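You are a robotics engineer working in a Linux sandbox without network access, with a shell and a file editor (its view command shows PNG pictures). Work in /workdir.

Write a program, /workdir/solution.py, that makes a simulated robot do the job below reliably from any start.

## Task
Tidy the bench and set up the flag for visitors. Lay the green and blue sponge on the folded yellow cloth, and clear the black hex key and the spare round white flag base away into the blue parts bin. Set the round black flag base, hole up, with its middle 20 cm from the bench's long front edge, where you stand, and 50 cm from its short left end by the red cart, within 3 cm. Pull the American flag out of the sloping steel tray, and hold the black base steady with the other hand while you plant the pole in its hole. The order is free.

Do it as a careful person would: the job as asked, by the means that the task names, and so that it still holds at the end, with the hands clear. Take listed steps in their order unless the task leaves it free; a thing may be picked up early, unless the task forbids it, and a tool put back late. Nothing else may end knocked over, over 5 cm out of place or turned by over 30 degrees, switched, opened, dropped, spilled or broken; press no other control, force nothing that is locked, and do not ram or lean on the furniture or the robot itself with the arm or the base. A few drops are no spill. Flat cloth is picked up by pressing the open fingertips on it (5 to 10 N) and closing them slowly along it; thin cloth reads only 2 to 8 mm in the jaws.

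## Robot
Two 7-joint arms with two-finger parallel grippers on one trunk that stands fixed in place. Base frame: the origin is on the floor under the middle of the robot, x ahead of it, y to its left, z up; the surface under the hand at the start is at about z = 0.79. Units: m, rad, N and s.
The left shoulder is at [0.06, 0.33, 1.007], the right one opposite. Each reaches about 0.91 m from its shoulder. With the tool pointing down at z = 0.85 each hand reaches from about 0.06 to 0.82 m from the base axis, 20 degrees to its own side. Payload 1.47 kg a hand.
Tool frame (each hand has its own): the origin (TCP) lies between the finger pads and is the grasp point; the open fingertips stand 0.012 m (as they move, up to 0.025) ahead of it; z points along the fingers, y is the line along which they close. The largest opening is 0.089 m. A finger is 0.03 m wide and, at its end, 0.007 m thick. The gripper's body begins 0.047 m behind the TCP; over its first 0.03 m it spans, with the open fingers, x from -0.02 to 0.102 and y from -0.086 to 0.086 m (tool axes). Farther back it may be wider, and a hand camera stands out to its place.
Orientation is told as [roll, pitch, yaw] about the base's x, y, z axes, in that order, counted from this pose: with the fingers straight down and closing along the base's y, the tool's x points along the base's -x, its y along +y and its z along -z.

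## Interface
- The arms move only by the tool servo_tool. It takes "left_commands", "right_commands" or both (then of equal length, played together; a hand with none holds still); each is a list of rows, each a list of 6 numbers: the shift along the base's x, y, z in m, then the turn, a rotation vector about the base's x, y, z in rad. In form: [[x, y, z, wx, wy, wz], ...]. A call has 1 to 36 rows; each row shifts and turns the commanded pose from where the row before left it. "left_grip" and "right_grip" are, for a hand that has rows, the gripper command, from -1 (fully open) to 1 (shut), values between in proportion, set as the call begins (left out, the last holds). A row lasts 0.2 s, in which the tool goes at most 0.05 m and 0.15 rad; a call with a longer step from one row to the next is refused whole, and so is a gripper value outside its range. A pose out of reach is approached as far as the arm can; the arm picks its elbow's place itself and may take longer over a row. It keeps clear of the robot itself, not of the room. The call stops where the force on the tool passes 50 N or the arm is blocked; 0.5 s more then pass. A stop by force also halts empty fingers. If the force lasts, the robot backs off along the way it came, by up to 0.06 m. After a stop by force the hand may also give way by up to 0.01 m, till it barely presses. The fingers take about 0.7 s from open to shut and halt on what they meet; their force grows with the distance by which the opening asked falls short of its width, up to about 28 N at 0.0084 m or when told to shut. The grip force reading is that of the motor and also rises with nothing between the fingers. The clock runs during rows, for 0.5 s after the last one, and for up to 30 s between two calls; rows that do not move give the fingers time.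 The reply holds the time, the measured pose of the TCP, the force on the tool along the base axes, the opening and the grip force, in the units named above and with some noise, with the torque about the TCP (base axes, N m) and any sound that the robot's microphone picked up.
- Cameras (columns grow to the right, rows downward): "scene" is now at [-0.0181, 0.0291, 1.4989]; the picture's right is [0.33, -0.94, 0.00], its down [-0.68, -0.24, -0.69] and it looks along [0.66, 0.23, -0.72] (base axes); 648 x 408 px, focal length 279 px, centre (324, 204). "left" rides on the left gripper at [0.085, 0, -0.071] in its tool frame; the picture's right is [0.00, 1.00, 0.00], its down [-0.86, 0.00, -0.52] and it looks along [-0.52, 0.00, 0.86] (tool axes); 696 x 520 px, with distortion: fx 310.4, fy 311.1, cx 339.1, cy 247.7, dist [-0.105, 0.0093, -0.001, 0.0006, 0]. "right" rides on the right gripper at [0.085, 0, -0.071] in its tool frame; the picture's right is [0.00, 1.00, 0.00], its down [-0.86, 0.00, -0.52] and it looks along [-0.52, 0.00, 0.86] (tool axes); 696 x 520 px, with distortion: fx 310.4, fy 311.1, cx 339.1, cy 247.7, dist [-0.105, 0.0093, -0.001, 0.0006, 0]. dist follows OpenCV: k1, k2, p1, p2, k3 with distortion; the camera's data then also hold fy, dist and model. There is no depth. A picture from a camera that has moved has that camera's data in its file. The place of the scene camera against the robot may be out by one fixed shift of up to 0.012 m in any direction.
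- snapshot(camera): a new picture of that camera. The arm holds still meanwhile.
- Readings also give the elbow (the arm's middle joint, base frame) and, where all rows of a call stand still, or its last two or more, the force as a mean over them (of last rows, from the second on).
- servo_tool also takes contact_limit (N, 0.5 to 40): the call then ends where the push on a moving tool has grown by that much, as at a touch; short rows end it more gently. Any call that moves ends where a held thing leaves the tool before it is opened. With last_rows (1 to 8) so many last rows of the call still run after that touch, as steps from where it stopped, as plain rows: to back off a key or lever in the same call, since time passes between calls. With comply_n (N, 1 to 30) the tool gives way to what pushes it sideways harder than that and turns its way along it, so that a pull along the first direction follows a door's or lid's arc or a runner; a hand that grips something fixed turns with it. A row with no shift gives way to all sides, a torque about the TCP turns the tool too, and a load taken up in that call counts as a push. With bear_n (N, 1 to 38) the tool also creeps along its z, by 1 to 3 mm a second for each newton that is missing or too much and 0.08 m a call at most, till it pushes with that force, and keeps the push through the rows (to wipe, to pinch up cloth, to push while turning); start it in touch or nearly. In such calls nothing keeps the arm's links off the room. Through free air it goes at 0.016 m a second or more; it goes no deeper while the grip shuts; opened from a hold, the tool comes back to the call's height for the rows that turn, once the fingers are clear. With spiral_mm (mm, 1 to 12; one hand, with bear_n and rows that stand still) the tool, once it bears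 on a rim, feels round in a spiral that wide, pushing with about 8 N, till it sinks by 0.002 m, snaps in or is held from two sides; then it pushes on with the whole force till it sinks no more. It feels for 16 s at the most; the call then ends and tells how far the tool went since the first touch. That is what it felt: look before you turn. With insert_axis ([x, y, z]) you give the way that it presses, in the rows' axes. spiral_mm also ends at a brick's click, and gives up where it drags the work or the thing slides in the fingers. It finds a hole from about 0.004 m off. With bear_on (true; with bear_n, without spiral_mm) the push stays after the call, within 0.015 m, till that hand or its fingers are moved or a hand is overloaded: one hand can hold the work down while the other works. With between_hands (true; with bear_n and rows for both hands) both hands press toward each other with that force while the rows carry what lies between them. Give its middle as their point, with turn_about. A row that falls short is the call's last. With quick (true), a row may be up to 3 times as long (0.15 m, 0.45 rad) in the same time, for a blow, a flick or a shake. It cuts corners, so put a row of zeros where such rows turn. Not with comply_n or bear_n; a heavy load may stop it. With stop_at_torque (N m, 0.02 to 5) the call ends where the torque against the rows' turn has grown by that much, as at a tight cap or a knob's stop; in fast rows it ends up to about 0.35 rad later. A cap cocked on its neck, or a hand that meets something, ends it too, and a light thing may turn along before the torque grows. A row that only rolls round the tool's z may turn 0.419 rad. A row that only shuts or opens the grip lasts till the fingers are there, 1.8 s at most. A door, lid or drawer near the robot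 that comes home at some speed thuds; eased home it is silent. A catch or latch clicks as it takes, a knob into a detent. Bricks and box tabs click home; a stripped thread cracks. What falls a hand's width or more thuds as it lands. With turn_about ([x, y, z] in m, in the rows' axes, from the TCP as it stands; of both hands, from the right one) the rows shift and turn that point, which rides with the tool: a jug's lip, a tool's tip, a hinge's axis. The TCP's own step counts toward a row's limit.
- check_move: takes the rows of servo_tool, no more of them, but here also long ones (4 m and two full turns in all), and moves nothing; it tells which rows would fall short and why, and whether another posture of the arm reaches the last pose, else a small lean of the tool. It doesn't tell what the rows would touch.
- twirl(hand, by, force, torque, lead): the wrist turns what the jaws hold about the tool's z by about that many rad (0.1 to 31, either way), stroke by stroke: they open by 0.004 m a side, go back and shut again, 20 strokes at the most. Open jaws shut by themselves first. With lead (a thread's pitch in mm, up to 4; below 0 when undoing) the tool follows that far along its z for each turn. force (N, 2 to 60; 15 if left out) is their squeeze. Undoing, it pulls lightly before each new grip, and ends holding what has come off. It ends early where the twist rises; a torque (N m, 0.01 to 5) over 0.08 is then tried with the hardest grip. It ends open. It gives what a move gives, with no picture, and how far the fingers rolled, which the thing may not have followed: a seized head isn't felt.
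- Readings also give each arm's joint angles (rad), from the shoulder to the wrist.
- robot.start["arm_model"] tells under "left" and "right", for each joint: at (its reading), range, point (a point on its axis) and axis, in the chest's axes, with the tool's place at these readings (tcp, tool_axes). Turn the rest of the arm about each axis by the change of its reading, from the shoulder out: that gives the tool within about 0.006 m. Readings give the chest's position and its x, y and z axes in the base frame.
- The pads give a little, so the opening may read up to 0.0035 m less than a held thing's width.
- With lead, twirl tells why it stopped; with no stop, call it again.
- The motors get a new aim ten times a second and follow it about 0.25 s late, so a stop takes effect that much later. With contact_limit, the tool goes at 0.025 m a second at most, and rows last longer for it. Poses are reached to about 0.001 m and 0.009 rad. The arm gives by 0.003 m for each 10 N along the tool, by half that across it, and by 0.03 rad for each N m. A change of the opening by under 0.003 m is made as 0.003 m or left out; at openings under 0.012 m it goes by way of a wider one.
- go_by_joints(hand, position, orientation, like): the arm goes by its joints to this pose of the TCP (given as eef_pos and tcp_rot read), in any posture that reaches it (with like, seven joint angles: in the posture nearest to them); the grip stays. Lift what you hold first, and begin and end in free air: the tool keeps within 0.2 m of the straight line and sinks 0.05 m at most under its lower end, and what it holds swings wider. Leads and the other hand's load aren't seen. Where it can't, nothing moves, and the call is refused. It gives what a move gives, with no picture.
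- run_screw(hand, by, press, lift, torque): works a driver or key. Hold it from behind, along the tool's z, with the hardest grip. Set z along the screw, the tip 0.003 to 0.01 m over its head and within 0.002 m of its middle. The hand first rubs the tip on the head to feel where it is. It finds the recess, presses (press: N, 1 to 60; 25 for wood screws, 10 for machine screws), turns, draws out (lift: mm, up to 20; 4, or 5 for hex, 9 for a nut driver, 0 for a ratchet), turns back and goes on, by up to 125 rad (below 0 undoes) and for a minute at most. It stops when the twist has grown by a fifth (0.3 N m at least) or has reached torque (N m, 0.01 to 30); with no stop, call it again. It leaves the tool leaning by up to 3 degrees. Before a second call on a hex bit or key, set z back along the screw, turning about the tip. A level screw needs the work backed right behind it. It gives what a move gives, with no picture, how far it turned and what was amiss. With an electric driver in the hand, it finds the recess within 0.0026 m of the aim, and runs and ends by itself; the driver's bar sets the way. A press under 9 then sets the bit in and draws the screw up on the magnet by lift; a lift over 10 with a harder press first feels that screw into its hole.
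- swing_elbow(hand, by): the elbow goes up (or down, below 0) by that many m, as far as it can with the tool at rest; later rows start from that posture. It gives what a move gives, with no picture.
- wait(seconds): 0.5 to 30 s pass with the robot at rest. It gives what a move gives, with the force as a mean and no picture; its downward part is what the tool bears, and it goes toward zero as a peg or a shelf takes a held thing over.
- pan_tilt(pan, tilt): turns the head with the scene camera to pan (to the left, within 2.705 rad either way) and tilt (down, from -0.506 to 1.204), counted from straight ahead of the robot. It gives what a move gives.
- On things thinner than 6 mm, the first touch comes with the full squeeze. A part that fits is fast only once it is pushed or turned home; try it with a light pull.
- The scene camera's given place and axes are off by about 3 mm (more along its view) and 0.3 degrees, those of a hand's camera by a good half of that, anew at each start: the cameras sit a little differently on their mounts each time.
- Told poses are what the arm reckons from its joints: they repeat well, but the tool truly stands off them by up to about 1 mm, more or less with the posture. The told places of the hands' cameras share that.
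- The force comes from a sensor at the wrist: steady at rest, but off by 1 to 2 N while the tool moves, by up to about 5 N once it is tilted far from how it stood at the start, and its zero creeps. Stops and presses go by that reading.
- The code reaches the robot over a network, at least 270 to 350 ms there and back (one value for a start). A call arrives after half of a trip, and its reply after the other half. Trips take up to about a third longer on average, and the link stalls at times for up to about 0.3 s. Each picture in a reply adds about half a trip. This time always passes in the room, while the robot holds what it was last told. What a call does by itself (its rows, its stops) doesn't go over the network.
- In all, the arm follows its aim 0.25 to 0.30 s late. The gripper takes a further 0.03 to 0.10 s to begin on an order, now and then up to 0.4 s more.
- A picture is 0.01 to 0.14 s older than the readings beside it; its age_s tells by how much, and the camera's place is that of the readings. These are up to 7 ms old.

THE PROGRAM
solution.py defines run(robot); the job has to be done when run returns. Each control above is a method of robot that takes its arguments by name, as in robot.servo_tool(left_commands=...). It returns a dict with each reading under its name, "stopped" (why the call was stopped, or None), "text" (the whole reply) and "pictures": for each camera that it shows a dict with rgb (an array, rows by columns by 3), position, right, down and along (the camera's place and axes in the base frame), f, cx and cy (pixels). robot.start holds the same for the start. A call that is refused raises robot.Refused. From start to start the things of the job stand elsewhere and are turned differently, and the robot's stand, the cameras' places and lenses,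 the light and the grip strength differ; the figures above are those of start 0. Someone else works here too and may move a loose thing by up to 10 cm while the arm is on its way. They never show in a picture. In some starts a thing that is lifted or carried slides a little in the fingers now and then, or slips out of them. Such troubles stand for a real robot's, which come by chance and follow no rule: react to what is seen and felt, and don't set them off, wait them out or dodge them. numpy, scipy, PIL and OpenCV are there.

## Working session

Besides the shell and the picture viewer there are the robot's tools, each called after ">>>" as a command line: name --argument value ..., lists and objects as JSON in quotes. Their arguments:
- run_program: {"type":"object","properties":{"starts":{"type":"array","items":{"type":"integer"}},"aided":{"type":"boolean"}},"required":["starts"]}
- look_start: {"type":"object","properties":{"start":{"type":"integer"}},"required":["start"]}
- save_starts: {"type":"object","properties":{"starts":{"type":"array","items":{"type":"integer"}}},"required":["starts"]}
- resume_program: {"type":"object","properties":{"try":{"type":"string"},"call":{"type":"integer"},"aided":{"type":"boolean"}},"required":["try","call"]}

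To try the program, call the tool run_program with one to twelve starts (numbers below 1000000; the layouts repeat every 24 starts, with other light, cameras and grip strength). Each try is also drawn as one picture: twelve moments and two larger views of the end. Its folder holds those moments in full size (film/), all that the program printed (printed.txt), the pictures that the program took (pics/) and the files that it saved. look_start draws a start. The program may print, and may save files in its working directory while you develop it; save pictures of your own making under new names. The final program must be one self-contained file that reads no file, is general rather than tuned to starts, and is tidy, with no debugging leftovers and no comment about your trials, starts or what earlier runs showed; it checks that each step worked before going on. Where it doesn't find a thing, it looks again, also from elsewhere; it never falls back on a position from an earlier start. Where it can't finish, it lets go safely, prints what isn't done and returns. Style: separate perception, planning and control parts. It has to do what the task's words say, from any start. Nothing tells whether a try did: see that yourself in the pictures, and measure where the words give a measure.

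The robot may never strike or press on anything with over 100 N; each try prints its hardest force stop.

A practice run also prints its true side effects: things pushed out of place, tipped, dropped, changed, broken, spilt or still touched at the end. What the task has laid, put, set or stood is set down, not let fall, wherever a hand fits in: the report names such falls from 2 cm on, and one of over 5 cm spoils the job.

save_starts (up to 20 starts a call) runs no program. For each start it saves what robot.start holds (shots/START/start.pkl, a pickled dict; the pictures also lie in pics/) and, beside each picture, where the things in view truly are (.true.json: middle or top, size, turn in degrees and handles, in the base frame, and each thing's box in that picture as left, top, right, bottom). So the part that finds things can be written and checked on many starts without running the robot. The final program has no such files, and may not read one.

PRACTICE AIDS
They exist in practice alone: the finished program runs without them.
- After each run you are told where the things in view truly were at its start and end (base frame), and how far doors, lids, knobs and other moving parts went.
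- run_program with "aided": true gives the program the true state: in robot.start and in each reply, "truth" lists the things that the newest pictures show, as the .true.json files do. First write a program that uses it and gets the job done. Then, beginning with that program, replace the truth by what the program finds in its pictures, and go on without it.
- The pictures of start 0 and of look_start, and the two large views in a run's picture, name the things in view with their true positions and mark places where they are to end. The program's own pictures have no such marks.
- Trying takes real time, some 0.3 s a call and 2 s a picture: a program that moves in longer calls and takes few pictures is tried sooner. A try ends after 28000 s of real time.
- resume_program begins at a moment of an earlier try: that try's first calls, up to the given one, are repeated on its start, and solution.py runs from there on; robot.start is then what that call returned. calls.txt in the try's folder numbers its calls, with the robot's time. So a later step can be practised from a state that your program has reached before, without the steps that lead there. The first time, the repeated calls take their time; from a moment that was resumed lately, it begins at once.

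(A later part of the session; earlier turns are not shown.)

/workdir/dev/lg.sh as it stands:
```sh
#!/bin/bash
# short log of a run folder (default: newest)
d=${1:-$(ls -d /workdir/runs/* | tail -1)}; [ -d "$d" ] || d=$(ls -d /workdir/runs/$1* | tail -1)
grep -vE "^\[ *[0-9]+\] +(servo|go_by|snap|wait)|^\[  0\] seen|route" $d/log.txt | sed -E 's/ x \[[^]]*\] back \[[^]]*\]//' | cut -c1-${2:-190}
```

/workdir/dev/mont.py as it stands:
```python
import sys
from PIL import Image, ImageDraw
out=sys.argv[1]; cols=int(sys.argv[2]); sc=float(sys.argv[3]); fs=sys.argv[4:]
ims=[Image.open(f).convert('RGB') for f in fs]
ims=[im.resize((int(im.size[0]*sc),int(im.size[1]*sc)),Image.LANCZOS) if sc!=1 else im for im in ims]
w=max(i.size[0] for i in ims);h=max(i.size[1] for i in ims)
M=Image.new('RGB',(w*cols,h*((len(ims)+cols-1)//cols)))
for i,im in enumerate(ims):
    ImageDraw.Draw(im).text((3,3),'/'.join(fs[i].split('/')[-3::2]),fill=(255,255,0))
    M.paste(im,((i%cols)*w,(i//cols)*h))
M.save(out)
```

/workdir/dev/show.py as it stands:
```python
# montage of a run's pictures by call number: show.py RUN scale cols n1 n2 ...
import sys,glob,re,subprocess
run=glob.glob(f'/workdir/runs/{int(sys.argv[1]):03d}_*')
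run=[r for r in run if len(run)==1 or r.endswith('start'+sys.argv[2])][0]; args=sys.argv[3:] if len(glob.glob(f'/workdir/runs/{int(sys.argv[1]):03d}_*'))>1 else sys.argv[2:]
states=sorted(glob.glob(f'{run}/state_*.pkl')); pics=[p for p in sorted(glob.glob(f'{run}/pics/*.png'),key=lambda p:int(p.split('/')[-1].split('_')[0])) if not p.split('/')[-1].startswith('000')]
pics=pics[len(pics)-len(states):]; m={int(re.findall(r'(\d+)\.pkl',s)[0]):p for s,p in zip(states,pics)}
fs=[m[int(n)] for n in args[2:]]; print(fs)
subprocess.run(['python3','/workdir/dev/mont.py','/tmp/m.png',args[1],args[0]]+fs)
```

```bash
cd /workdir; dev/lg.sh 062_start317 170 | sed -n '/PLAN black/,$p' | head -48; grep -E "^\[ *(6[0-9]|7[0-9]|8[0-9]|9[0-9])\] +(servo|go_by)" runs/062_start317/log.txt | cut -c1-150 | tail -32
```

```text
[ 58] PLAN black left  cost 0.0 [0.6114 0.1833 0.827 ] z [ 0.  0. -1.] q [ 0.26  0.36 -0.    1.66 -0.    1.12 -0.  ]
[ 61] seen black [0.6169 0.1798 0.79  ] yaw 0 q 0.93 None err [ 1.9 -0.2] tyaw -90.0 tilt 0
[ 64] rate black 0.7570573806762695
[ 66] PRINT With the black base: the left hand lost what it held.
[ 69] seen black None
[ 71] seen black None
[ 75] PLAN white left  cost 0.01 [0.5844 0.4841 0.827 ] z [ 0.  0. -1.] q [-0.29  0.28 -0.    1.78 -0.    1.09  0.5 ]
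[ 78] seen white [0.5844 0.4851 0.79  ] yaw 0 q 0.99 None err [-0.6  1.1] tyaw 170.0 tilt 0
[ 81] rate white 0.7758438110351562
[ 83] PLAN white low left  cost 1.06 [0.3407 0.2443 0.8379] z [ 0.01 -0.01 -1.  ] q [ 0.3  -0.63 -0.    2.62  0.    1.13 -0.06]
[ 88] arrived at [ 0.07 -0.58  0.21  2.71  0.15  1.   -0.18]
[ 89] rate bin 0.8396013538924407
[ 92] set down at 0.0173
[ 96] rate bin 0.9022610188895249
[ 96] seen white [0.3393 0.2493 0.794 ] yaw 0 q 0.87 None err [0.3 5.3] tyaw 72.0 tilt 14
[100] seen black None
[104] seen black [0.7364 0.0551 0.79  ] yaw 0 q 0.69 None err [ 397.4 -188.9] tyaw 72.0 tilt 14
[104] PLAN black left  cost 0.41 [0.7367 0.0546 0.8296] z [ 0.1  -0.18 -0.98] q [0.3  0.77 0.03 1.05 0.13 1.16 2.37]
[108] seen black None
[108] rate black 0.5072537660598755
[112] seen black None
[114] seen black None
[116] seen black None
[119] rate bin 0.9092409240924092
[119] seen black [0.5786 0.3773 0.79  ] yaw 0 q 0.65 None err [  1.6 -17.7] tyaw 70.0 tilt 137
[119] PLAN black left  cost 0.01 [0.5786 0.3773 0.827 ] z [ 0.  0. -1.] q [-0.09  0.19 -0.    1.89 -0.    1.06  0.69]
[122] seen black None
[122] rate black 0.4353364109992981
[126] seen black None
[128] rate cloth 0.9316037735849056
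[128] seen black [0.5734 0.3886 0.79  ] yaw 0 q 0.67 None err [234.4 144.6] tyaw 72.0 tilt 14
[128] PLAN black left  cost 0.02 [0.5734 0.3886 0.827 ] z [ 0.  0. -1.] q [-0.11  0.18 -0.    1.91 -0.    1.05 -0.9 ]
[132] seen black None
[132] rate black 0.5639121532440186
[135] rate black 0.6647748947143555
[139] seen black None
[142] rate cloth 0.9185074626865671
[142] rate bin 0.9021044427123929
[142] seen black None
[145] seen black None
[148] seen black [0.5781 0.3848 0.79  ] yaw 0 q 0.64 None err [239.1 140.8] tyaw 72.0 tilt 14
[148] PLAN black left  cost 0.02 [0.5781 0.3848 0.827 ] z [ 0.  0. -1.] q [-0.11  0.2  -0.    1.89 -0.    1.06  0.94]
[152] seen black None
[156] seen black None
[158] rate cloth 0.9385342789598109
[158] seen black [0.5769 0.3858 0.79  ] yaw 0 q 0.74 None err [237.9 141.8] tyaw 72.0 tilt 14
[158] PLAN black left  cost 0.02 [0.5769 0.3858 0.827 ] z [ 0.  0. -1.] q [-0.11  0.19 -0.    1.89 -0.    1.06 -1.15]
[162] seen black None
[ 60]    go_by l  p [0.6112 0.1837 0.9366] w 0.0499 gf 0.1 F [0.1 0.2 0.4] t 149.7 cpu 18  
[ 62]    servo l  p [0.6174 0.1801 0.9381] w 0.0499 gf 0.1 F [0.  0.1 0.1] t 152.3 cpu 19  
[ 63]    servo l {'contact_limit': 4} p [0.6172 0.1791 0.826 ] w 0.0499 gf 0.1 F [ 0.1  0.1 -0.2] t 158.9 cpu 19  
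[ 65]    servo l {'left_grip': 1.0} p [0.6172 0.179  0.8265] w 0.0187 gf 27.6 F [ 0.7 -0.1  1.1] t 161.8 cpu 19  
[ 66]    servo l  p [0.6174 0.1794 0.8378] w 0.0175 gf 0.1 F [ 0.1 -0.1  0.2] t 163.5 cpu 19  
[ 67]    servo l {'contact_limit': 6} p [0.6172 0.1801 0.9309] w 0.0151 gf 28.0 F [ 0.4  0.1 -0.3] t 168.2 cpu 19  
[ 68]    go_by l  p [0.6237 0.1755 1.0578] w 0.0151 gf 27.4 F [ 0.2  0.3 -0.2] t 170.0 cpu 19  
[ 70]    go_by l  p [0.6684 0.0117 0.9704] w 0.0151 gf 28.2 F [ 0.1 -0.2 -0.2] t 173.0 cpu 20  
[ 72]    go_by l  p [0.5531 0.2471 1.1022] w 0.0139 gf 28.0 F [ 0.1  0.2 -0.3] t 177.3 cpu 21  
[ 73]    go_by l  p [0.5501 0.4004 1.0594] w 0.0 gf 20.7 F [0.3 0.  0.3] t 179.0 cpu 21 STOP stopped (left hand): the held thing left the tool; the co
[ 74]    servo l {'left_grip': 0.55} p [0.5504 0.4008 1.0595] w 0.0199 gf 0.0 F [ 0.2 -0.2  0.4] t 181.7 cpu 21  
[ 75]    go_by l  p [0.3298 0.571  1.1575] w 0.0199 gf 0.1 F [-0.2  0.3  0.2] t 183.4 cpu 21  
[ 76]    servo l {'left_grip': -0.12} p [0.3298 0.57   1.1566] w 0.0499 gf 0.0 F [0.2 0.1 0.2] t 191.1 cpu 27  
[ 77]    go_by l  p [0.5849 0.4837 0.9365] w 0.0499 gf 0.1 F [-0.1  0.2  0.6] t 192.9 cpu 27  
[ 79]    servo l  p [0.5834 0.485  0.9381] w 0.0499 gf 0.0 F [-0.1 -0.3  0.3] t 194.7 cpu 27  
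[ 80]    servo l {'contact_limit': 4} p [0.5837 0.4857 0.8258] w 0.0499 gf 0.0 F [0.4 0.3 0.5] t 201.2 cpu 27  
[ 82]    servo l {'left_grip': 1.0} p [0.5836 0.4857 0.8259] w 0.0257 gf 28.4 F [0.5 0.  0.9] t 204.0 cpu 27  
[ 83]    servo l  p [0.5838 0.4857 0.8377] w 0.0257 gf 28.0 F [ 0.3 -0.1 -0.3] t 205.7 cpu 27  
[ 84]    servo l  p [0.5309 0.4327 0.8562] w 0.0257 gf 27.5 F [ 0.3 -0.1 -0.3] t 209.6 cpu 28  
[ 85]    servo l  p [0.4777 0.3817 0.8552] w 0.0247 gf 27.6 F [ 0.6  0.2 -0.5] t 212.5 cpu 28  
[ 86]    servo l  p [0.3937 0.3605 0.8708] w 0.0247 gf 28.0 F [0.2 0.1 0. ] t 215.6 cpu 28  
[ 87]    servo l  p [0.3401 0.3085 0.9164] w 0.0247 gf 27.7 F [ 0.1 -0.1 -0.2] t 218.5 cpu 28  
[ 88]    servo l  p [0.3414 0.2441 0.9153] w 0.0247 gf 27.4 F [0.3 0.  0.1] t 220.6 cpu 28  
[ 90]    servo l  p [0.3402 0.2443 0.916 ] w 0.0247 gf 28.2 F [ 0.2  0.2 -0.2] t 222.4 cpu 28  
[ 91]    servo l {'contact_limit': 4} p [0.3398 0.2443 0.8626] w 0.0163 gf 27.7 F [0.1 0.2 0.3] t 226.1 cpu 28  
[ 92]    servo l {'contact_limit': 2.5} p [0.3409 0.2441 0.8552] w 0.0163 gf 27.6 F [0.7 0.1 0.8] t 228.6 cpu 28 STOP stopped in row 8 (left hand): th
[ 93]    servo l {'left_grip': 0.1} p [0.341  0.2441 0.8552] w 0.0396 gf 0.0 F [0.7 0.1 0.7] t 230.8 cpu 28  
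[ 94]    servo l  p [0.3407 0.2444 0.8852] w 0.0396 gf 0.1 F [0.  0.1 0.3] t 232.5 cpu 28  
[ 95]    servo l  p [0.34   0.2443 0.9575] w 0.0396 gf 0.1 F [-0.1 -0.2  0.9] t 234.0 cpu 28  
[ 97]    go_by l  p [0.3291 0.571  1.1566] w 0.0396 gf 0.0 F [0.  0.  0.4] t 237.1 cpu 28  
[ 98]    go_by r  p [ 0.5988 -0.3935  1.1709] w 0.0888 gf 0.0 F [ 0.1  0.3 -0.2] t 239.9 cpu 28  
[ 99]    go_by r  p [ 0.668  -0.002   0.9691] w 0.0888 gf 0.1 F [ 0.1  0.4 -0.8] t 241.7 cpu 28  
```

```bash
cd /workdir; for r in runs/06[12]_*; do echo -n "${r: -3} "; awk '/PLAN (black|white) (left|right)/{n=$4=="PLAN"?$5:$3; if($2!="PLAN" && $3=="PLAN") n=$4; want=1} want&&/_grip.: 1.0/{match($0,/w [0-9.]+ gf [0-9.]+/); printf "%s:%s ", n, substr($0,RSTART+2,6); want=0; nx=1; next} nx&&/servo/{match($0,/w [0-9.]+ gf [0-9.]+/); printf "(%s) ", substr($0,RSTART+2,6); nx=0}' $r/log.txt; echo; done; grep -n "BOSS_\|DISC_" src/p1_shapes.py
```

```text
100 black:0.0248 (0.0248) white:0.0248 (0.0248) 
288 black:0.0243 (0.0243) white:0.0181 (0.0181) 
289 black:0.018  (0.018 ) white:0.0187 (0.0187) 
290 black:0.024  (0.024 ) white:0.0176 (0.0176) 
291 black:0.0185 (0.0185) white:0.0182 (0.0182) 
292 black:0.0244 (0.0244) white:0.0188 (0.0188) 
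293 black:0.018  (0.018 ) white:0.0183 (0.0183) 
294 black:0.0256 (0.0256) white:0.0185 (0.0185) 
295 black:0.0236 (0.0236) black:0.0239 (0.0239) white:0.0243 (0.0243) 
296 black:0.0185 (0.0185) white:0.018  (0.018 ) 
297 black:0.0235 (0.0235) white:0.0235 (0.0235) white:0.018  (0.018 ) 
298 black:0.024  (0.024 ) white:0.0248 (0.0248) 
312 black:0.0179 (0.0179) white:0.0179 (0.0179) 
313 black:0.0179 (0.0179) white:0.0179 (0.0179) 
314 black:0.0239 (0.0239) white:0.0231 (0.0231) 
315 black:0.0184 (0.0184) white:0.0179 (0.0179) 
316 black:0.0179 (0.0179) white:0.0253 (0.0253) 
317 black:0.0187 (0.0175) white:0.0257 (0.0257) black:0.0324 (0.0499) black:0.0336 (0.0499) black:0.0324 (0.0499) black:0.0355 (0.0499) black:0.036  (0.0497) black:0.0307 (0.0499) black:0.0329 (0.0499) black:0.0295 (0.0216) 
318 black:0.0176 (0.0176) black:0.0237 (0.0237) white:0.0181 (0.0181) 
319 black:0.0239 (0.0239) white:0.0179 (0.0179) 
320 black:0.018  (0.018 ) white:0.0184 (0.0184) 
321 black:0.0241 (0.0241) white:0.0232 (0.0232) 
322 black:0.0244 (0.0244) white:0.0244 (0.0244) 
323 black:0.0185 (0.0185) white:0.0187 (0.0187) 
36:DISC_RADIUS, DISC_THICK = 0.036, 0.005
37:BOSS_RADIUS, BOSS_HEIGHT, BOSS_TAPER = 0.009, 0.032, 0.3
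160:BASE_PARTS = [np.vstack([ring(DISC_RADIUS, 0), ring(DISC_RADIUS, DISC_THICK + 0.002)]),
161:              np.vstack([ring(0.013, DISC_THICK, 8), ring(BOSS_RADIUS, BOSS_HEIGHT, 8)])]
```

```bash
cd /workdir; dev/lg.sh 062_start321 190 | head -24; grep -E "^\[ *([0-9]|1[0-9]|2[0-9]|3[0-9])\] +(servo|go_by)" runs/062_start321/log.txt | cut -c1-170 | head -30
```

```text
[  0] bench [0.262  0.4856 0.79  ] -0.25 goal [ 0.4648 -0.0243  0.79  ]
[  2] PLAN sponge left  cost 2.66 [0.7811 0.0196 0.8267] z [ 0.39  0.07 -0.92] q [ 0.86  0.84 -0.58  1.15  0.21  0.92 -0.27]
[  6] seen sponge [0.7832 0.0255 0.79  ] yaw 140 q 0.92 (0.089, 0.06, 0.032) err [0.2 0.5] tyaw None tilt None
[  9] rate sponge 0.9273010920436817
[ 11] PLAN sponge low left  cost 0.33 [0.5362 0.3836 0.8503] z [ 0.13  0.38 -0.92] q [-0.   -0.05  0.05  2.16 -0.48  0.97  0.7 ]
[ 13] PRINT With the sponge: the left hand lost what it held.
[ 16] seen cloth [0.5317 0.3926 0.79  ] yaw 33 q 0.93 None err [-1.3 -2.4] tyaw -147.0 tilt 0
[ 16] seen bin [ 0.3497 -0.1768  0.79  ] yaw 28 q 0.94 None err [-4.3 -3.8] tyaw -63.0 tilt 0
[ 16] seen sponge None
[ 18] PLAN key left  cost 0.06 [0.3846 0.2394 0.8197] z [-0.11 -0.36 -0.93] q [ 0.19 -0.35 -0.13  2.52  0.37  1.09  1.15]
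[ 21] seen key [0.3876 0.2379 0.79  ] yaw 73 q 1.00 1 err [3.1 3.4] tyaw 73.0 tilt 0
[ 24] rate key 0.625
[ 28] PLAN key low left  cost 3.13 [ 0.361  -0.1707  0.8353] z [-0.33 -0.18 -0.93] q [0.4  0.52 0.64 1.52 0.09 1.23 1.43]
[ 34] arrived at [0.67 0.5  0.28 1.58 0.28 1.15 1.28]
[ 35] rate bin 0.9383492702566684
[ 38] set down at -0.0069
[ 42] rate bin 0.8526119402985075
[ 42] seen key [ 0.3477 -0.1804  0.814 ] yaw 26 q 0.82 -1 err [-2.6 -1.2] tyaw 28.0 tilt 0
[ 42] PLAN black right  cost 0.0 [ 0.6121 -0.0791  0.827 ] z [ 0.  0. -1.] q [ 0.43  0.49 -0.    1.47  0.    1.19 -0.1 ]
[ 48] seen black [ 0.6131 -0.0851  0.79  ] yaw 0 q 0.97 None err [ 0.1 -1.1] tyaw -86.0 tilt 0
[ 51] rate black 0.8181871686662946
[ 53] PLAN black low right  cost 0.1 [ 0.4643 -0.0255  0.8282] z [ 0.  0. -1.] q [ 0.65  0.14 -0.    1.93 -0.    1.07  0.12]
[ 56] arrived at [ 0.56  0.25  0.09  2.06 -0.03  0.83  0.14]
[ 59] set down at -0.0001
[  1]    go_by l  p [0.3293 0.5701 1.1571] w 0.0887 gf 0.1 F [ 0.1 -0.1  0.1] t 8.9 cpu 5  
[  2]    go_by r  p [ 0.3295 -0.5701  1.1572] w 0.0887 gf 0.1 F [-0.1 -0.3  0.5] t 12.6 cpu 5  
[  3]    servo l {'left_grip': -0.89} p [0.3296 0.5699 1.1572] w 0.0841 gf 0.1 F [ 0.1  0.1 -0.1] t 15.8 cpu 7  
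[  4]    go_by l  p [0.4219 0.0306 0.9966] w 0.0841 gf 0.0 F [-0.8 -0.1  0.4] t 21.2 cpu 10  
[  5]    go_by l  p [0.7255 0.0095 0.9364] w 0.0841 gf 0.1 F [ 0.7 -0.2  0.4] t 23.4 cpu 10  
[  7]    servo l  p [0.7256 0.0122 0.9367] w 0.0841 gf 0.0 F [ 0.   0.  -0.1] t 25.1 cpu 10  
[  8]    servo l {'contact_limit': 4} p [0.7811 0.021  0.8288] w 0.0841 gf 0.1 F [0.3 0.1 0.3] t 32.1 cpu 10  
[ 10]    servo l {'left_grip': 0.26} p [0.7811 0.0195 0.8323] w 0.0345 gf 5.6 F [-0.9 -1.   3.3] t 34.9 cpu 10  
[ 11]    servo l  p [0.7749 0.0195 0.84  ] w 0.0331 gf 2.6 F [ 0.  -0.5  0.4] t 36.5 cpu 10  
[ 12]    servo l  p [0.7092 0.0642 0.8629] w 0.0331 gf 2.1 F [ 0.1 -0.2  0. ] t 40.6 cpu 11  
[ 13]    servo l  p [0.6326 0.1004 0.8618] w 0.0331 gf 1.5 F [ 0.1  0.1 -0.2] t 43.4 cpu 11  
[ 14]    servo l {'contact_limit': 6} p [0.6326 0.0998 0.9305] w 0.0331 gf 1.7 F [0.3 0.  0. ] t 47.1 cpu 11  
[ 15]    go_by l  p [0.6399 0.1004 1.0584] w 0.0331 gf 2.2 F [ 0.3  0.1 -0.2] t 49.5 cpu 11  
[ 17]    go_by l  p [0.3322 0.2079 1.2484] w 0.0325 gf 0.0 F [0.4 0.  0. ] t 55.9 cpu 13 STOP stopped (left hand): the held thing left the tool; the commanded pose is now
[ 18]    go_by l  p [0.3292 0.57   1.1567] w 0.0325 gf 0.1 F [0.4 0.1 0. ] t 59.8 cpu 13  
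[ 19]    servo l {'left_grip': 0.42} p [0.3295 0.5697 1.157 ] w 0.0264 gf 0.0 F [ 0.6  0.1 -0.1] t 66.1 cpu 17  
[ 20]    go_by l  p [0.3841 0.2394 0.9297] w 0.0264 gf 0.0 F [0.1 0.  0. ] t 68.4 cpu 18  
[ 22]    servo l  p [0.3903 0.2468 0.9295] w 0.0264 gf 0.1 F [0.2 0.1 0. ] t 70.2 cpu 18  
[ 23]    servo l {'contact_limit': 4} p [0.3911 0.2465 0.8239] w 0.0264 gf 0.1 F [0.2 0.3 0.1] t 76.5 cpu 18  
[ 25]    servo l {'contact_limit': 3} p [0.39   0.2461 0.8186] w 0.0264 gf 0.0 F [0.3 0.  0.5] t 79.7 cpu 18 STOP stopped in row 9 (left hand): the force on the tool chan
[ 26]    servo l  p [0.3901 0.2461 0.8185] w 0.0264 gf 0.1 F [-0.3  0.   2.8] t 80.8 cpu 18  
[ 27]    servo l {'left_grip': 1.0} p [0.3901 0.2465 0.8183] w 0.0064 gf 25.8 F [0.8 0.8 2.4] t 82.6 cpu 18  
[ 28]    servo l  p [0.3902 0.2466 0.8304] w 0.0064 gf 25.6 F [0.2 0.1 0.2] t 84.3 cpu 18  
[ 29]    servo l  p [0.3851 0.1712 0.848 ] w 0.0064 gf 26.2 F [ 0.1  0.4 -0.1] t 88.2 cpu 19  
[ 30]    servo l  p [0.3801 0.0974 0.8485] w 0.0064 gf 25.9 F [ 0.1  0.3 -0.2] t 91.0 cpu 19  
[ 31]    servo l  p [0.3745 0.0225 0.8482] w 0.0064 gf 26.1 F [ 0.2  0.2 -0.2] t 93.8 cpu 19  
[ 32]    servo l  p [ 0.3692 -0.0517  0.8481] w 0.0064 gf 26.1 F [ 0.1  0.3 -0.1] t 96.7 cpu 19  
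[ 33]    servo l  p [ 0.3496 -0.1249  0.9086] w 0.0064 gf 26.1 F [-0.1  0.1 -0.2] t 99.9 cpu 19  
[ 34]    servo l  p [ 0.3613 -0.1706  0.9082] w 0.0064 gf 26.1 F [-0.1  0.1  0. ] t 102.0 cpu 19  
[ 36]    servo l  p [ 0.3612 -0.1709  0.9084] w 0.0064 gf 26.0 F [0.  0.3 0. ] t 103.7 cpu 19  
```

```bash
cd /workdir; grep -n "^def is_sponge" -B12 -A48 src/p2_perception.py | cut -c1-160; sed -n '/^class ColouredFinder/,/def find/p' src/p2_perception.py; sed -n '/^class Scene/,/def find(self/p' src/p2_perception.py; for r in runs/06[12]_* runs/044_*; do awk '/PLAN sponge (left|right)/{want=1} want&&/_grip.: 0\./{nx=4; want=0} nx>0&&/servo/{match($0,/gf [0-9.]+/); printf "%s ", substr($0,RSTART+3,RLENGTH-3); nx--}' $r/log.txt; echo -n "| "; done
```

```text
273-def is_slate(sheet):
274-    return (cv2.blur(sheet.blue - 0.3 * sheet.light, (3, 3)) > 0.1) & (sheet.blue < 0.3) & (sheet.red > -0.15)
275-
276-
277-def is_green(sheet):
278-    return (sheet.red < -0.17) & (sheet.blue < 0.08)
279-
280-
281-def is_blue(sheet):
282-    return (sheet.blue > 0.25) & (sheet.red < -0.12)
283-
284-
285:def is_sponge(sheet):
286-    return is_green(sheet) | (sheet.red < -0.2)
287-
288-
289-def plain_votes(colour):
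290-    return lambda sheet, bench: colour(sheet) * 2.0 - 1
291-
292-
293-def cloth_votes(sheet, bench):
294-    return np.where(is_yellow(sheet), 1.0, is_sponge(sheet) * sheet.over(bench) - 1.0)
295-
296-
297-def bin_votes(sheet, bench):
298-    carpet = ~sheet.over(bench, 0.004) & is_blue(sheet) & (sheet.blue < 0.56)
299-    return np.where(carpet | (sheet.light > 0.55), 0.0, is_blue(sheet) * 2.0 - 1)
300-
301-
302-def sponge_votes(sheet, bench):
303-    carpet = ~sheet.over(bench, 0.004) & is_blue(sheet)
304-    return np.where(carpet, 0.0, is_sponge(sheet) * 2.0 - 1)
305-
306-
307-@dataclass
308-class ColouredFinder:
309-    """Finds a thing by laying its outline on votes: 1 for it, -1 against it, 0 unknown."""
310-    colour: object
311-    votes: object
312-    shapes: dict
313-    least_area: float
314-    yaws: object
315-    least_quality: float
316-    least_rating: float = 0.6
317-
318-    def fit(self, view, bench, start, yaws, step):
319-        """The best place near `start`; its quality is the agreement, given with the share in sight."""
320-        parts = self.shapes[start.form]
321-        corners = np.vstack(parts)
322-        middle = start.point + UP * corners[:, 2].max() / 2
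323-        size = 2 * np.linalg.norm(corners, axis=1).max() + 0.1
324-        sheet = Sheet.facing(view, middle, np.cross(middle - view.position, view.axes[0]), (size, size), 0.0015)
325-        votes = self.votes(sheet, bench) * sheet.clear
326-
327-        def place_at(state):
328-            return replace(start, point=np.r_[state[:2], start.point[2]], yaw=state[2])
329-
330-        def mask(state):
331-            return sheet.outline([place_at(state).to_base(part) for part in parts])
332-
333-        def score(state):
class ColouredFinder:
    """Finds a thing by laying its outline on votes: 1 for it, -1 against it, 0 unknown."""
    colour: object
    votes: object
    shapes: dict
    least_area: float
    yaws: object
    least_quality: float
    least_rating: float = 0.6

    def fit(self, view, bench, start, yaws, step):
        """The best place near `start`; its quality is the agreement, given with the share in sight."""
        parts = self.shapes[start.form]
        corners = np.vstack(parts)
        middle = start.point + UP * corners[:, 2].max() / 2
        size = 2 * np.linalg.norm(corners, axis=1).max() + 0.1
        sheet = Sheet.facing(view, middle, np.cross(middle - view.position, view.axes[0]), (size, size), 0.0015)
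        votes = self.votes(sheet, bench) * sheet.clear

        def place_at(state):
            return replace(start, point=np.r_[state[:2], start.point[2]], yaw=state[2])

        def mask(state):
            return sheet.outline([place_at(state).to_base(part) for part in parts])

        def score(state):
            return float(votes[mask(state)].sum())

        states = sorted(((*start.point[:2], yaw) for yaw in yaws), key=score, reverse=True)
        fits = [climb(score, state, (step, step, 12 * step), 3, 25 if len(yaws) > 1 else 1) for state in states[:4]]
        state = max(fits, key=lambda fit: fit[1])[0]
        inside = mask(state)
        rim = (cv2.dilate(inside.astype(np.uint8), square(13)) > 0) & ~inside
        agree, against = (votes[inside] > 0).sum(), (votes[inside] < 0).sum() + (votes[rim] > 0).sum()
        in_sight = (votes[inside] != 0).mean() if inside.any() else 0.0
        return replace(place_at(state), quality=agree / max(agree + against, 1)), in_sight

    def find(self, view, bench, area, z):
class Scene:
    """What is known of the bench and of the things on it."""

    def __init__(self, bench):
        self.bench = bench
        self.places = {}
        self.flag_solids = [bench.to_base(OVER_TRAY)]
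        self.tray = [half_spaces(bench.to_base(part)) for part in TRAY]
        self.surrounds = [half_spaces(bench.to_base(part)) for part in SURROUNDS]
        self.trunk = [half_spaces(part) for part in TRUNK]

    def goal(self):
        return self.bench.to_base((*GOAL_ON_BENCH, 0))

    def upright_in_tray(self):
        """A pole that stands square on the tray's upper end: where to begin looking for the flag."""
        return Pole(np.array(TRAY_TOP_CORNER), unit(TRAY_NORMAL), np.array(TRAY_FLY)).out_of(
            self.bench.point, turn(UP * self.bench.yaw))

    def normal_under(self, point):
        """Which way the surface faces that a point lies on or over: the tray's or the bench's."""
        x, _, z = self.bench.to_local(point)
        return turn(UP * self.bench.yaw) @ unit(TRAY_NORMAL) if x > TRAY[0][0, 0] and z > 0.08 else UP

    def lies_on(self, support, point, margin=0.0):
        if support not in self.places:
            return False
        size = {"cloth": CLOTH, "bin": BIN}[support]
        return bool(np.all(np.abs(self.places[support].to_local(point)[:2]) < np.array(size[:2]) / 2 - margin))

    def is_home(self, name, neatly=False):
        """Whether a thing lies where the job wants it."""
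        point = self.places[name].point
        if HOMES[name] is None:
            return np.linalg.norm((point - self.goal())[:2]) < 0.018
        return self.lies_on(HOMES[name], point, 0.03 + 0.012 * neatly if name == "sponge" else 0.005)

    def things(self, without=(), margin=0.0):
        return [half_spaces(part) for name, place in self.places.items() if name not in without
                for part in parts_of(name, place, margin)]

    def solids(self, without=()):
        flag = [] if "flag" in without else [half_spaces(part) for part in self.flag_solids]
        return self.tray + self.surrounds + self.trunk * ("trunk" not in without) + self.things(without) + flag

    def masked(self, name, view):
        """The view without the furniture and the other things, which could hide this one or be taken for it."""
        harmless = (name, "cloth", "key") + ("bin",) * (name == "white")
        return view.behind(self.tray + self.surrounds + self.things(harmless, 0.005))

    def find_in(self, name, view, area):
        """A sighting in one view; where that falls on the cloth or the bin, one at that height."""
        finder, view = FINDERS[name], self.masked(name, view)
        place = finder.find(view, self.bench, area, BENCH_Z)
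        for support, heights in SUPPORTS.items() if place and name in HOMES else ():
            points = [view.cast(place.point, BENCH_Z + height) for height in heights]
            if self.lies_on(support, points[0]):
                return best_of(finder.find(view, self.bench, around(point, 0.05), point[2]) for point in points)
        return place

    def find(self, name, views, area=None):
10.6 10.1 10.1 9.7 | 10.3 8.6 8.7 9.8 | 10.9 9.3 9.4 9.4 | 11.2 9.6 10.6 10.0 | 10.2 8.2 7.5 7.5 | 11.2 9.9 10.2 10.5 | 11.6 10.9 11.1 10.8 | 12.1 10.9 10.8 11.2 | 11.7 10.7 10.1 11.1 | 12.1 9.1 9.4 9.8 | 5.9 4.4 3.9 4.1 | 10.4 8.8 8.5 8.1 | 10.8 9.3 8.8 9.0 | 9.9 9.4 8.2 9.1 | 11.4 10.1 10.5 10.6 | 6.6 4.2 3.3 3.1 10.9 9.4 9.5 9.1 | 10.6 9.3 9.3 9.5 | 10.9 10.1 10.3 10.1 | 11.0 9.9 10.4 10.1 | 12.3 11.1 11.1 11.3 | 10.1 9.4 9.2 9.7 | 5.6 2.6 2.1 1.5 10.7 10.1 10.3 9.7 | 8.8 7.8 6.9 7.6 | 10.4 9.4 8.9 9.0 | 11.0 9.8 9.9 9.6 | 10.5 8.9 8.6 8.9 | 11.0 10.5 10.5 10.6 | 11.9 10.7 10.6 10.4 | 6.9 4.2 3.6 3.2 | 9.1 7.5 7.5 7.4 | 6.8 2.9 2.9 2.5 | 9.6 6.5 5.8 6.4 | 11.7 11.2 10.5 10.9 | 10.9 9.3 8.9 9.6 | 11.5 10.2 9.9 9.9 | 11.2 9.6 9.7 9.4 | 
```

```bash
cd /workdir; dev/lg.sh 062_start321 190 | grep -i sponge | tail -12; cat dev/replay.py | head -40
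```

```text
[ 11] PLAN sponge low left  cost 0.33 [0.5362 0.3836 0.8503] z [ 0.13  0.38 -0.92] q [-0.   -0.05  0.05  2.16 -0.48  0.97  0.7 ]
[ 13] PRINT With the sponge: the left hand lost what it held.
[ 16] seen sponge None
[ 92] seen sponge None
[ 95] seen sponge None
[ 97] seen sponge [0.3027 0.2027 0.79  ] yaw 123 q 0.92 (0.089, 0.032, 0.06) err [-5.3  5.7] tyaw None tilt None
[ 97] PLAN sponge left  cost 0.31 [0.3027 0.2027 0.8452] z [ 0.  0. -1.] q [ 0.48 -0.69 -0.    2.67  0.    1.17 -0.51]
[100] seen sponge [0.3042 0.2009 0.79  ] yaw 123 q 0.88 (0.089, 0.032, 0.06) err [-3.8  3.9] tyaw None tilt None
[103] rate sponge 0.949831162566329
[105] PLAN sponge low left  cost 0.14 [0.536  0.3939 0.8649] z [-0.  0. -1.] q [-0.13  0.03 -0.    1.96 -0.    1.16 -0.13]
[118] seen sponge [0.5394 0.3918 0.808 ] yaw 2 q 0.90 (0.089, 0.032, 0.06) err [-2.6 -1.2] tyaw None tilt None
[172] rate sponge 0.9252392344497608
# rebuilds the views of a run from its pictures and states
import sys,pickle,glob,json,time,re
sys.path.insert(0,'/workdir'); sys.path.insert(0,'/workdir/dev'); import solution as S; from solution import *
from cam import loadd
from fake import job_for,R
def snaps(run):
    states=sorted(glob.glob(f'{run}/state_*.pkl')); pics=[p for p in sorted(glob.glob(f'{run}/pics/*.png')) if not p.split('/')[-1].startswith('000')]
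    pics=pics[len(pics)-len(states):]
    return [(int(re.findall(r'(\d+)\.pkl',s)[0]),s,p) for s,p in zip(states,pics)]
def view_of(j,s,p):
    st=pickle.load(open(s,'rb')); j.body.readings=st['readings']; dev_truth(st)
    cam=p.split('_')[-1][:-4]; p0=sorted(glob.glob('/workdir/runs/*_'+p.split('/')[-3].split('_')[1]+f'/pics/000_{cam}.png'))[0]
    if getattr(j,'_p0',None)!=p0: j._p0=p0; j.gains[cam]=View(loadd(p0)).gains(in_front)
    return j.view(cam,loadd(p)),cam,st
if __name__=='__main__':
    run=sys.argv[1]; j=job_for(int(run.rstrip('/').split('start')[-1])%24); names=sys.argv[2].split(','); sel=set(map(int,sys.argv[3:]))
    for n,s,p in snaps(run):
        if sel and n not in sel: continue
        v,cam,st=view_of(j,s,p); S.DEV['n']=n
        for name in names:
            k=j.scene.places.get(name); t=time.time()
            f=FINDERS[name].find(j.scene.masked(name,v),j.scene.bench,around(k.point,.17) if k else work_area(j.scene.bench),BENCH_Z); dev_seen(j,name,f)
            if k: j.scene.is_gone(name,v)
```

```bash
cd /workdir; python3 dev/show.py 062 321 0.6 3 6 97 100 118 172 >/dev/null
```

```text
(no output)
```

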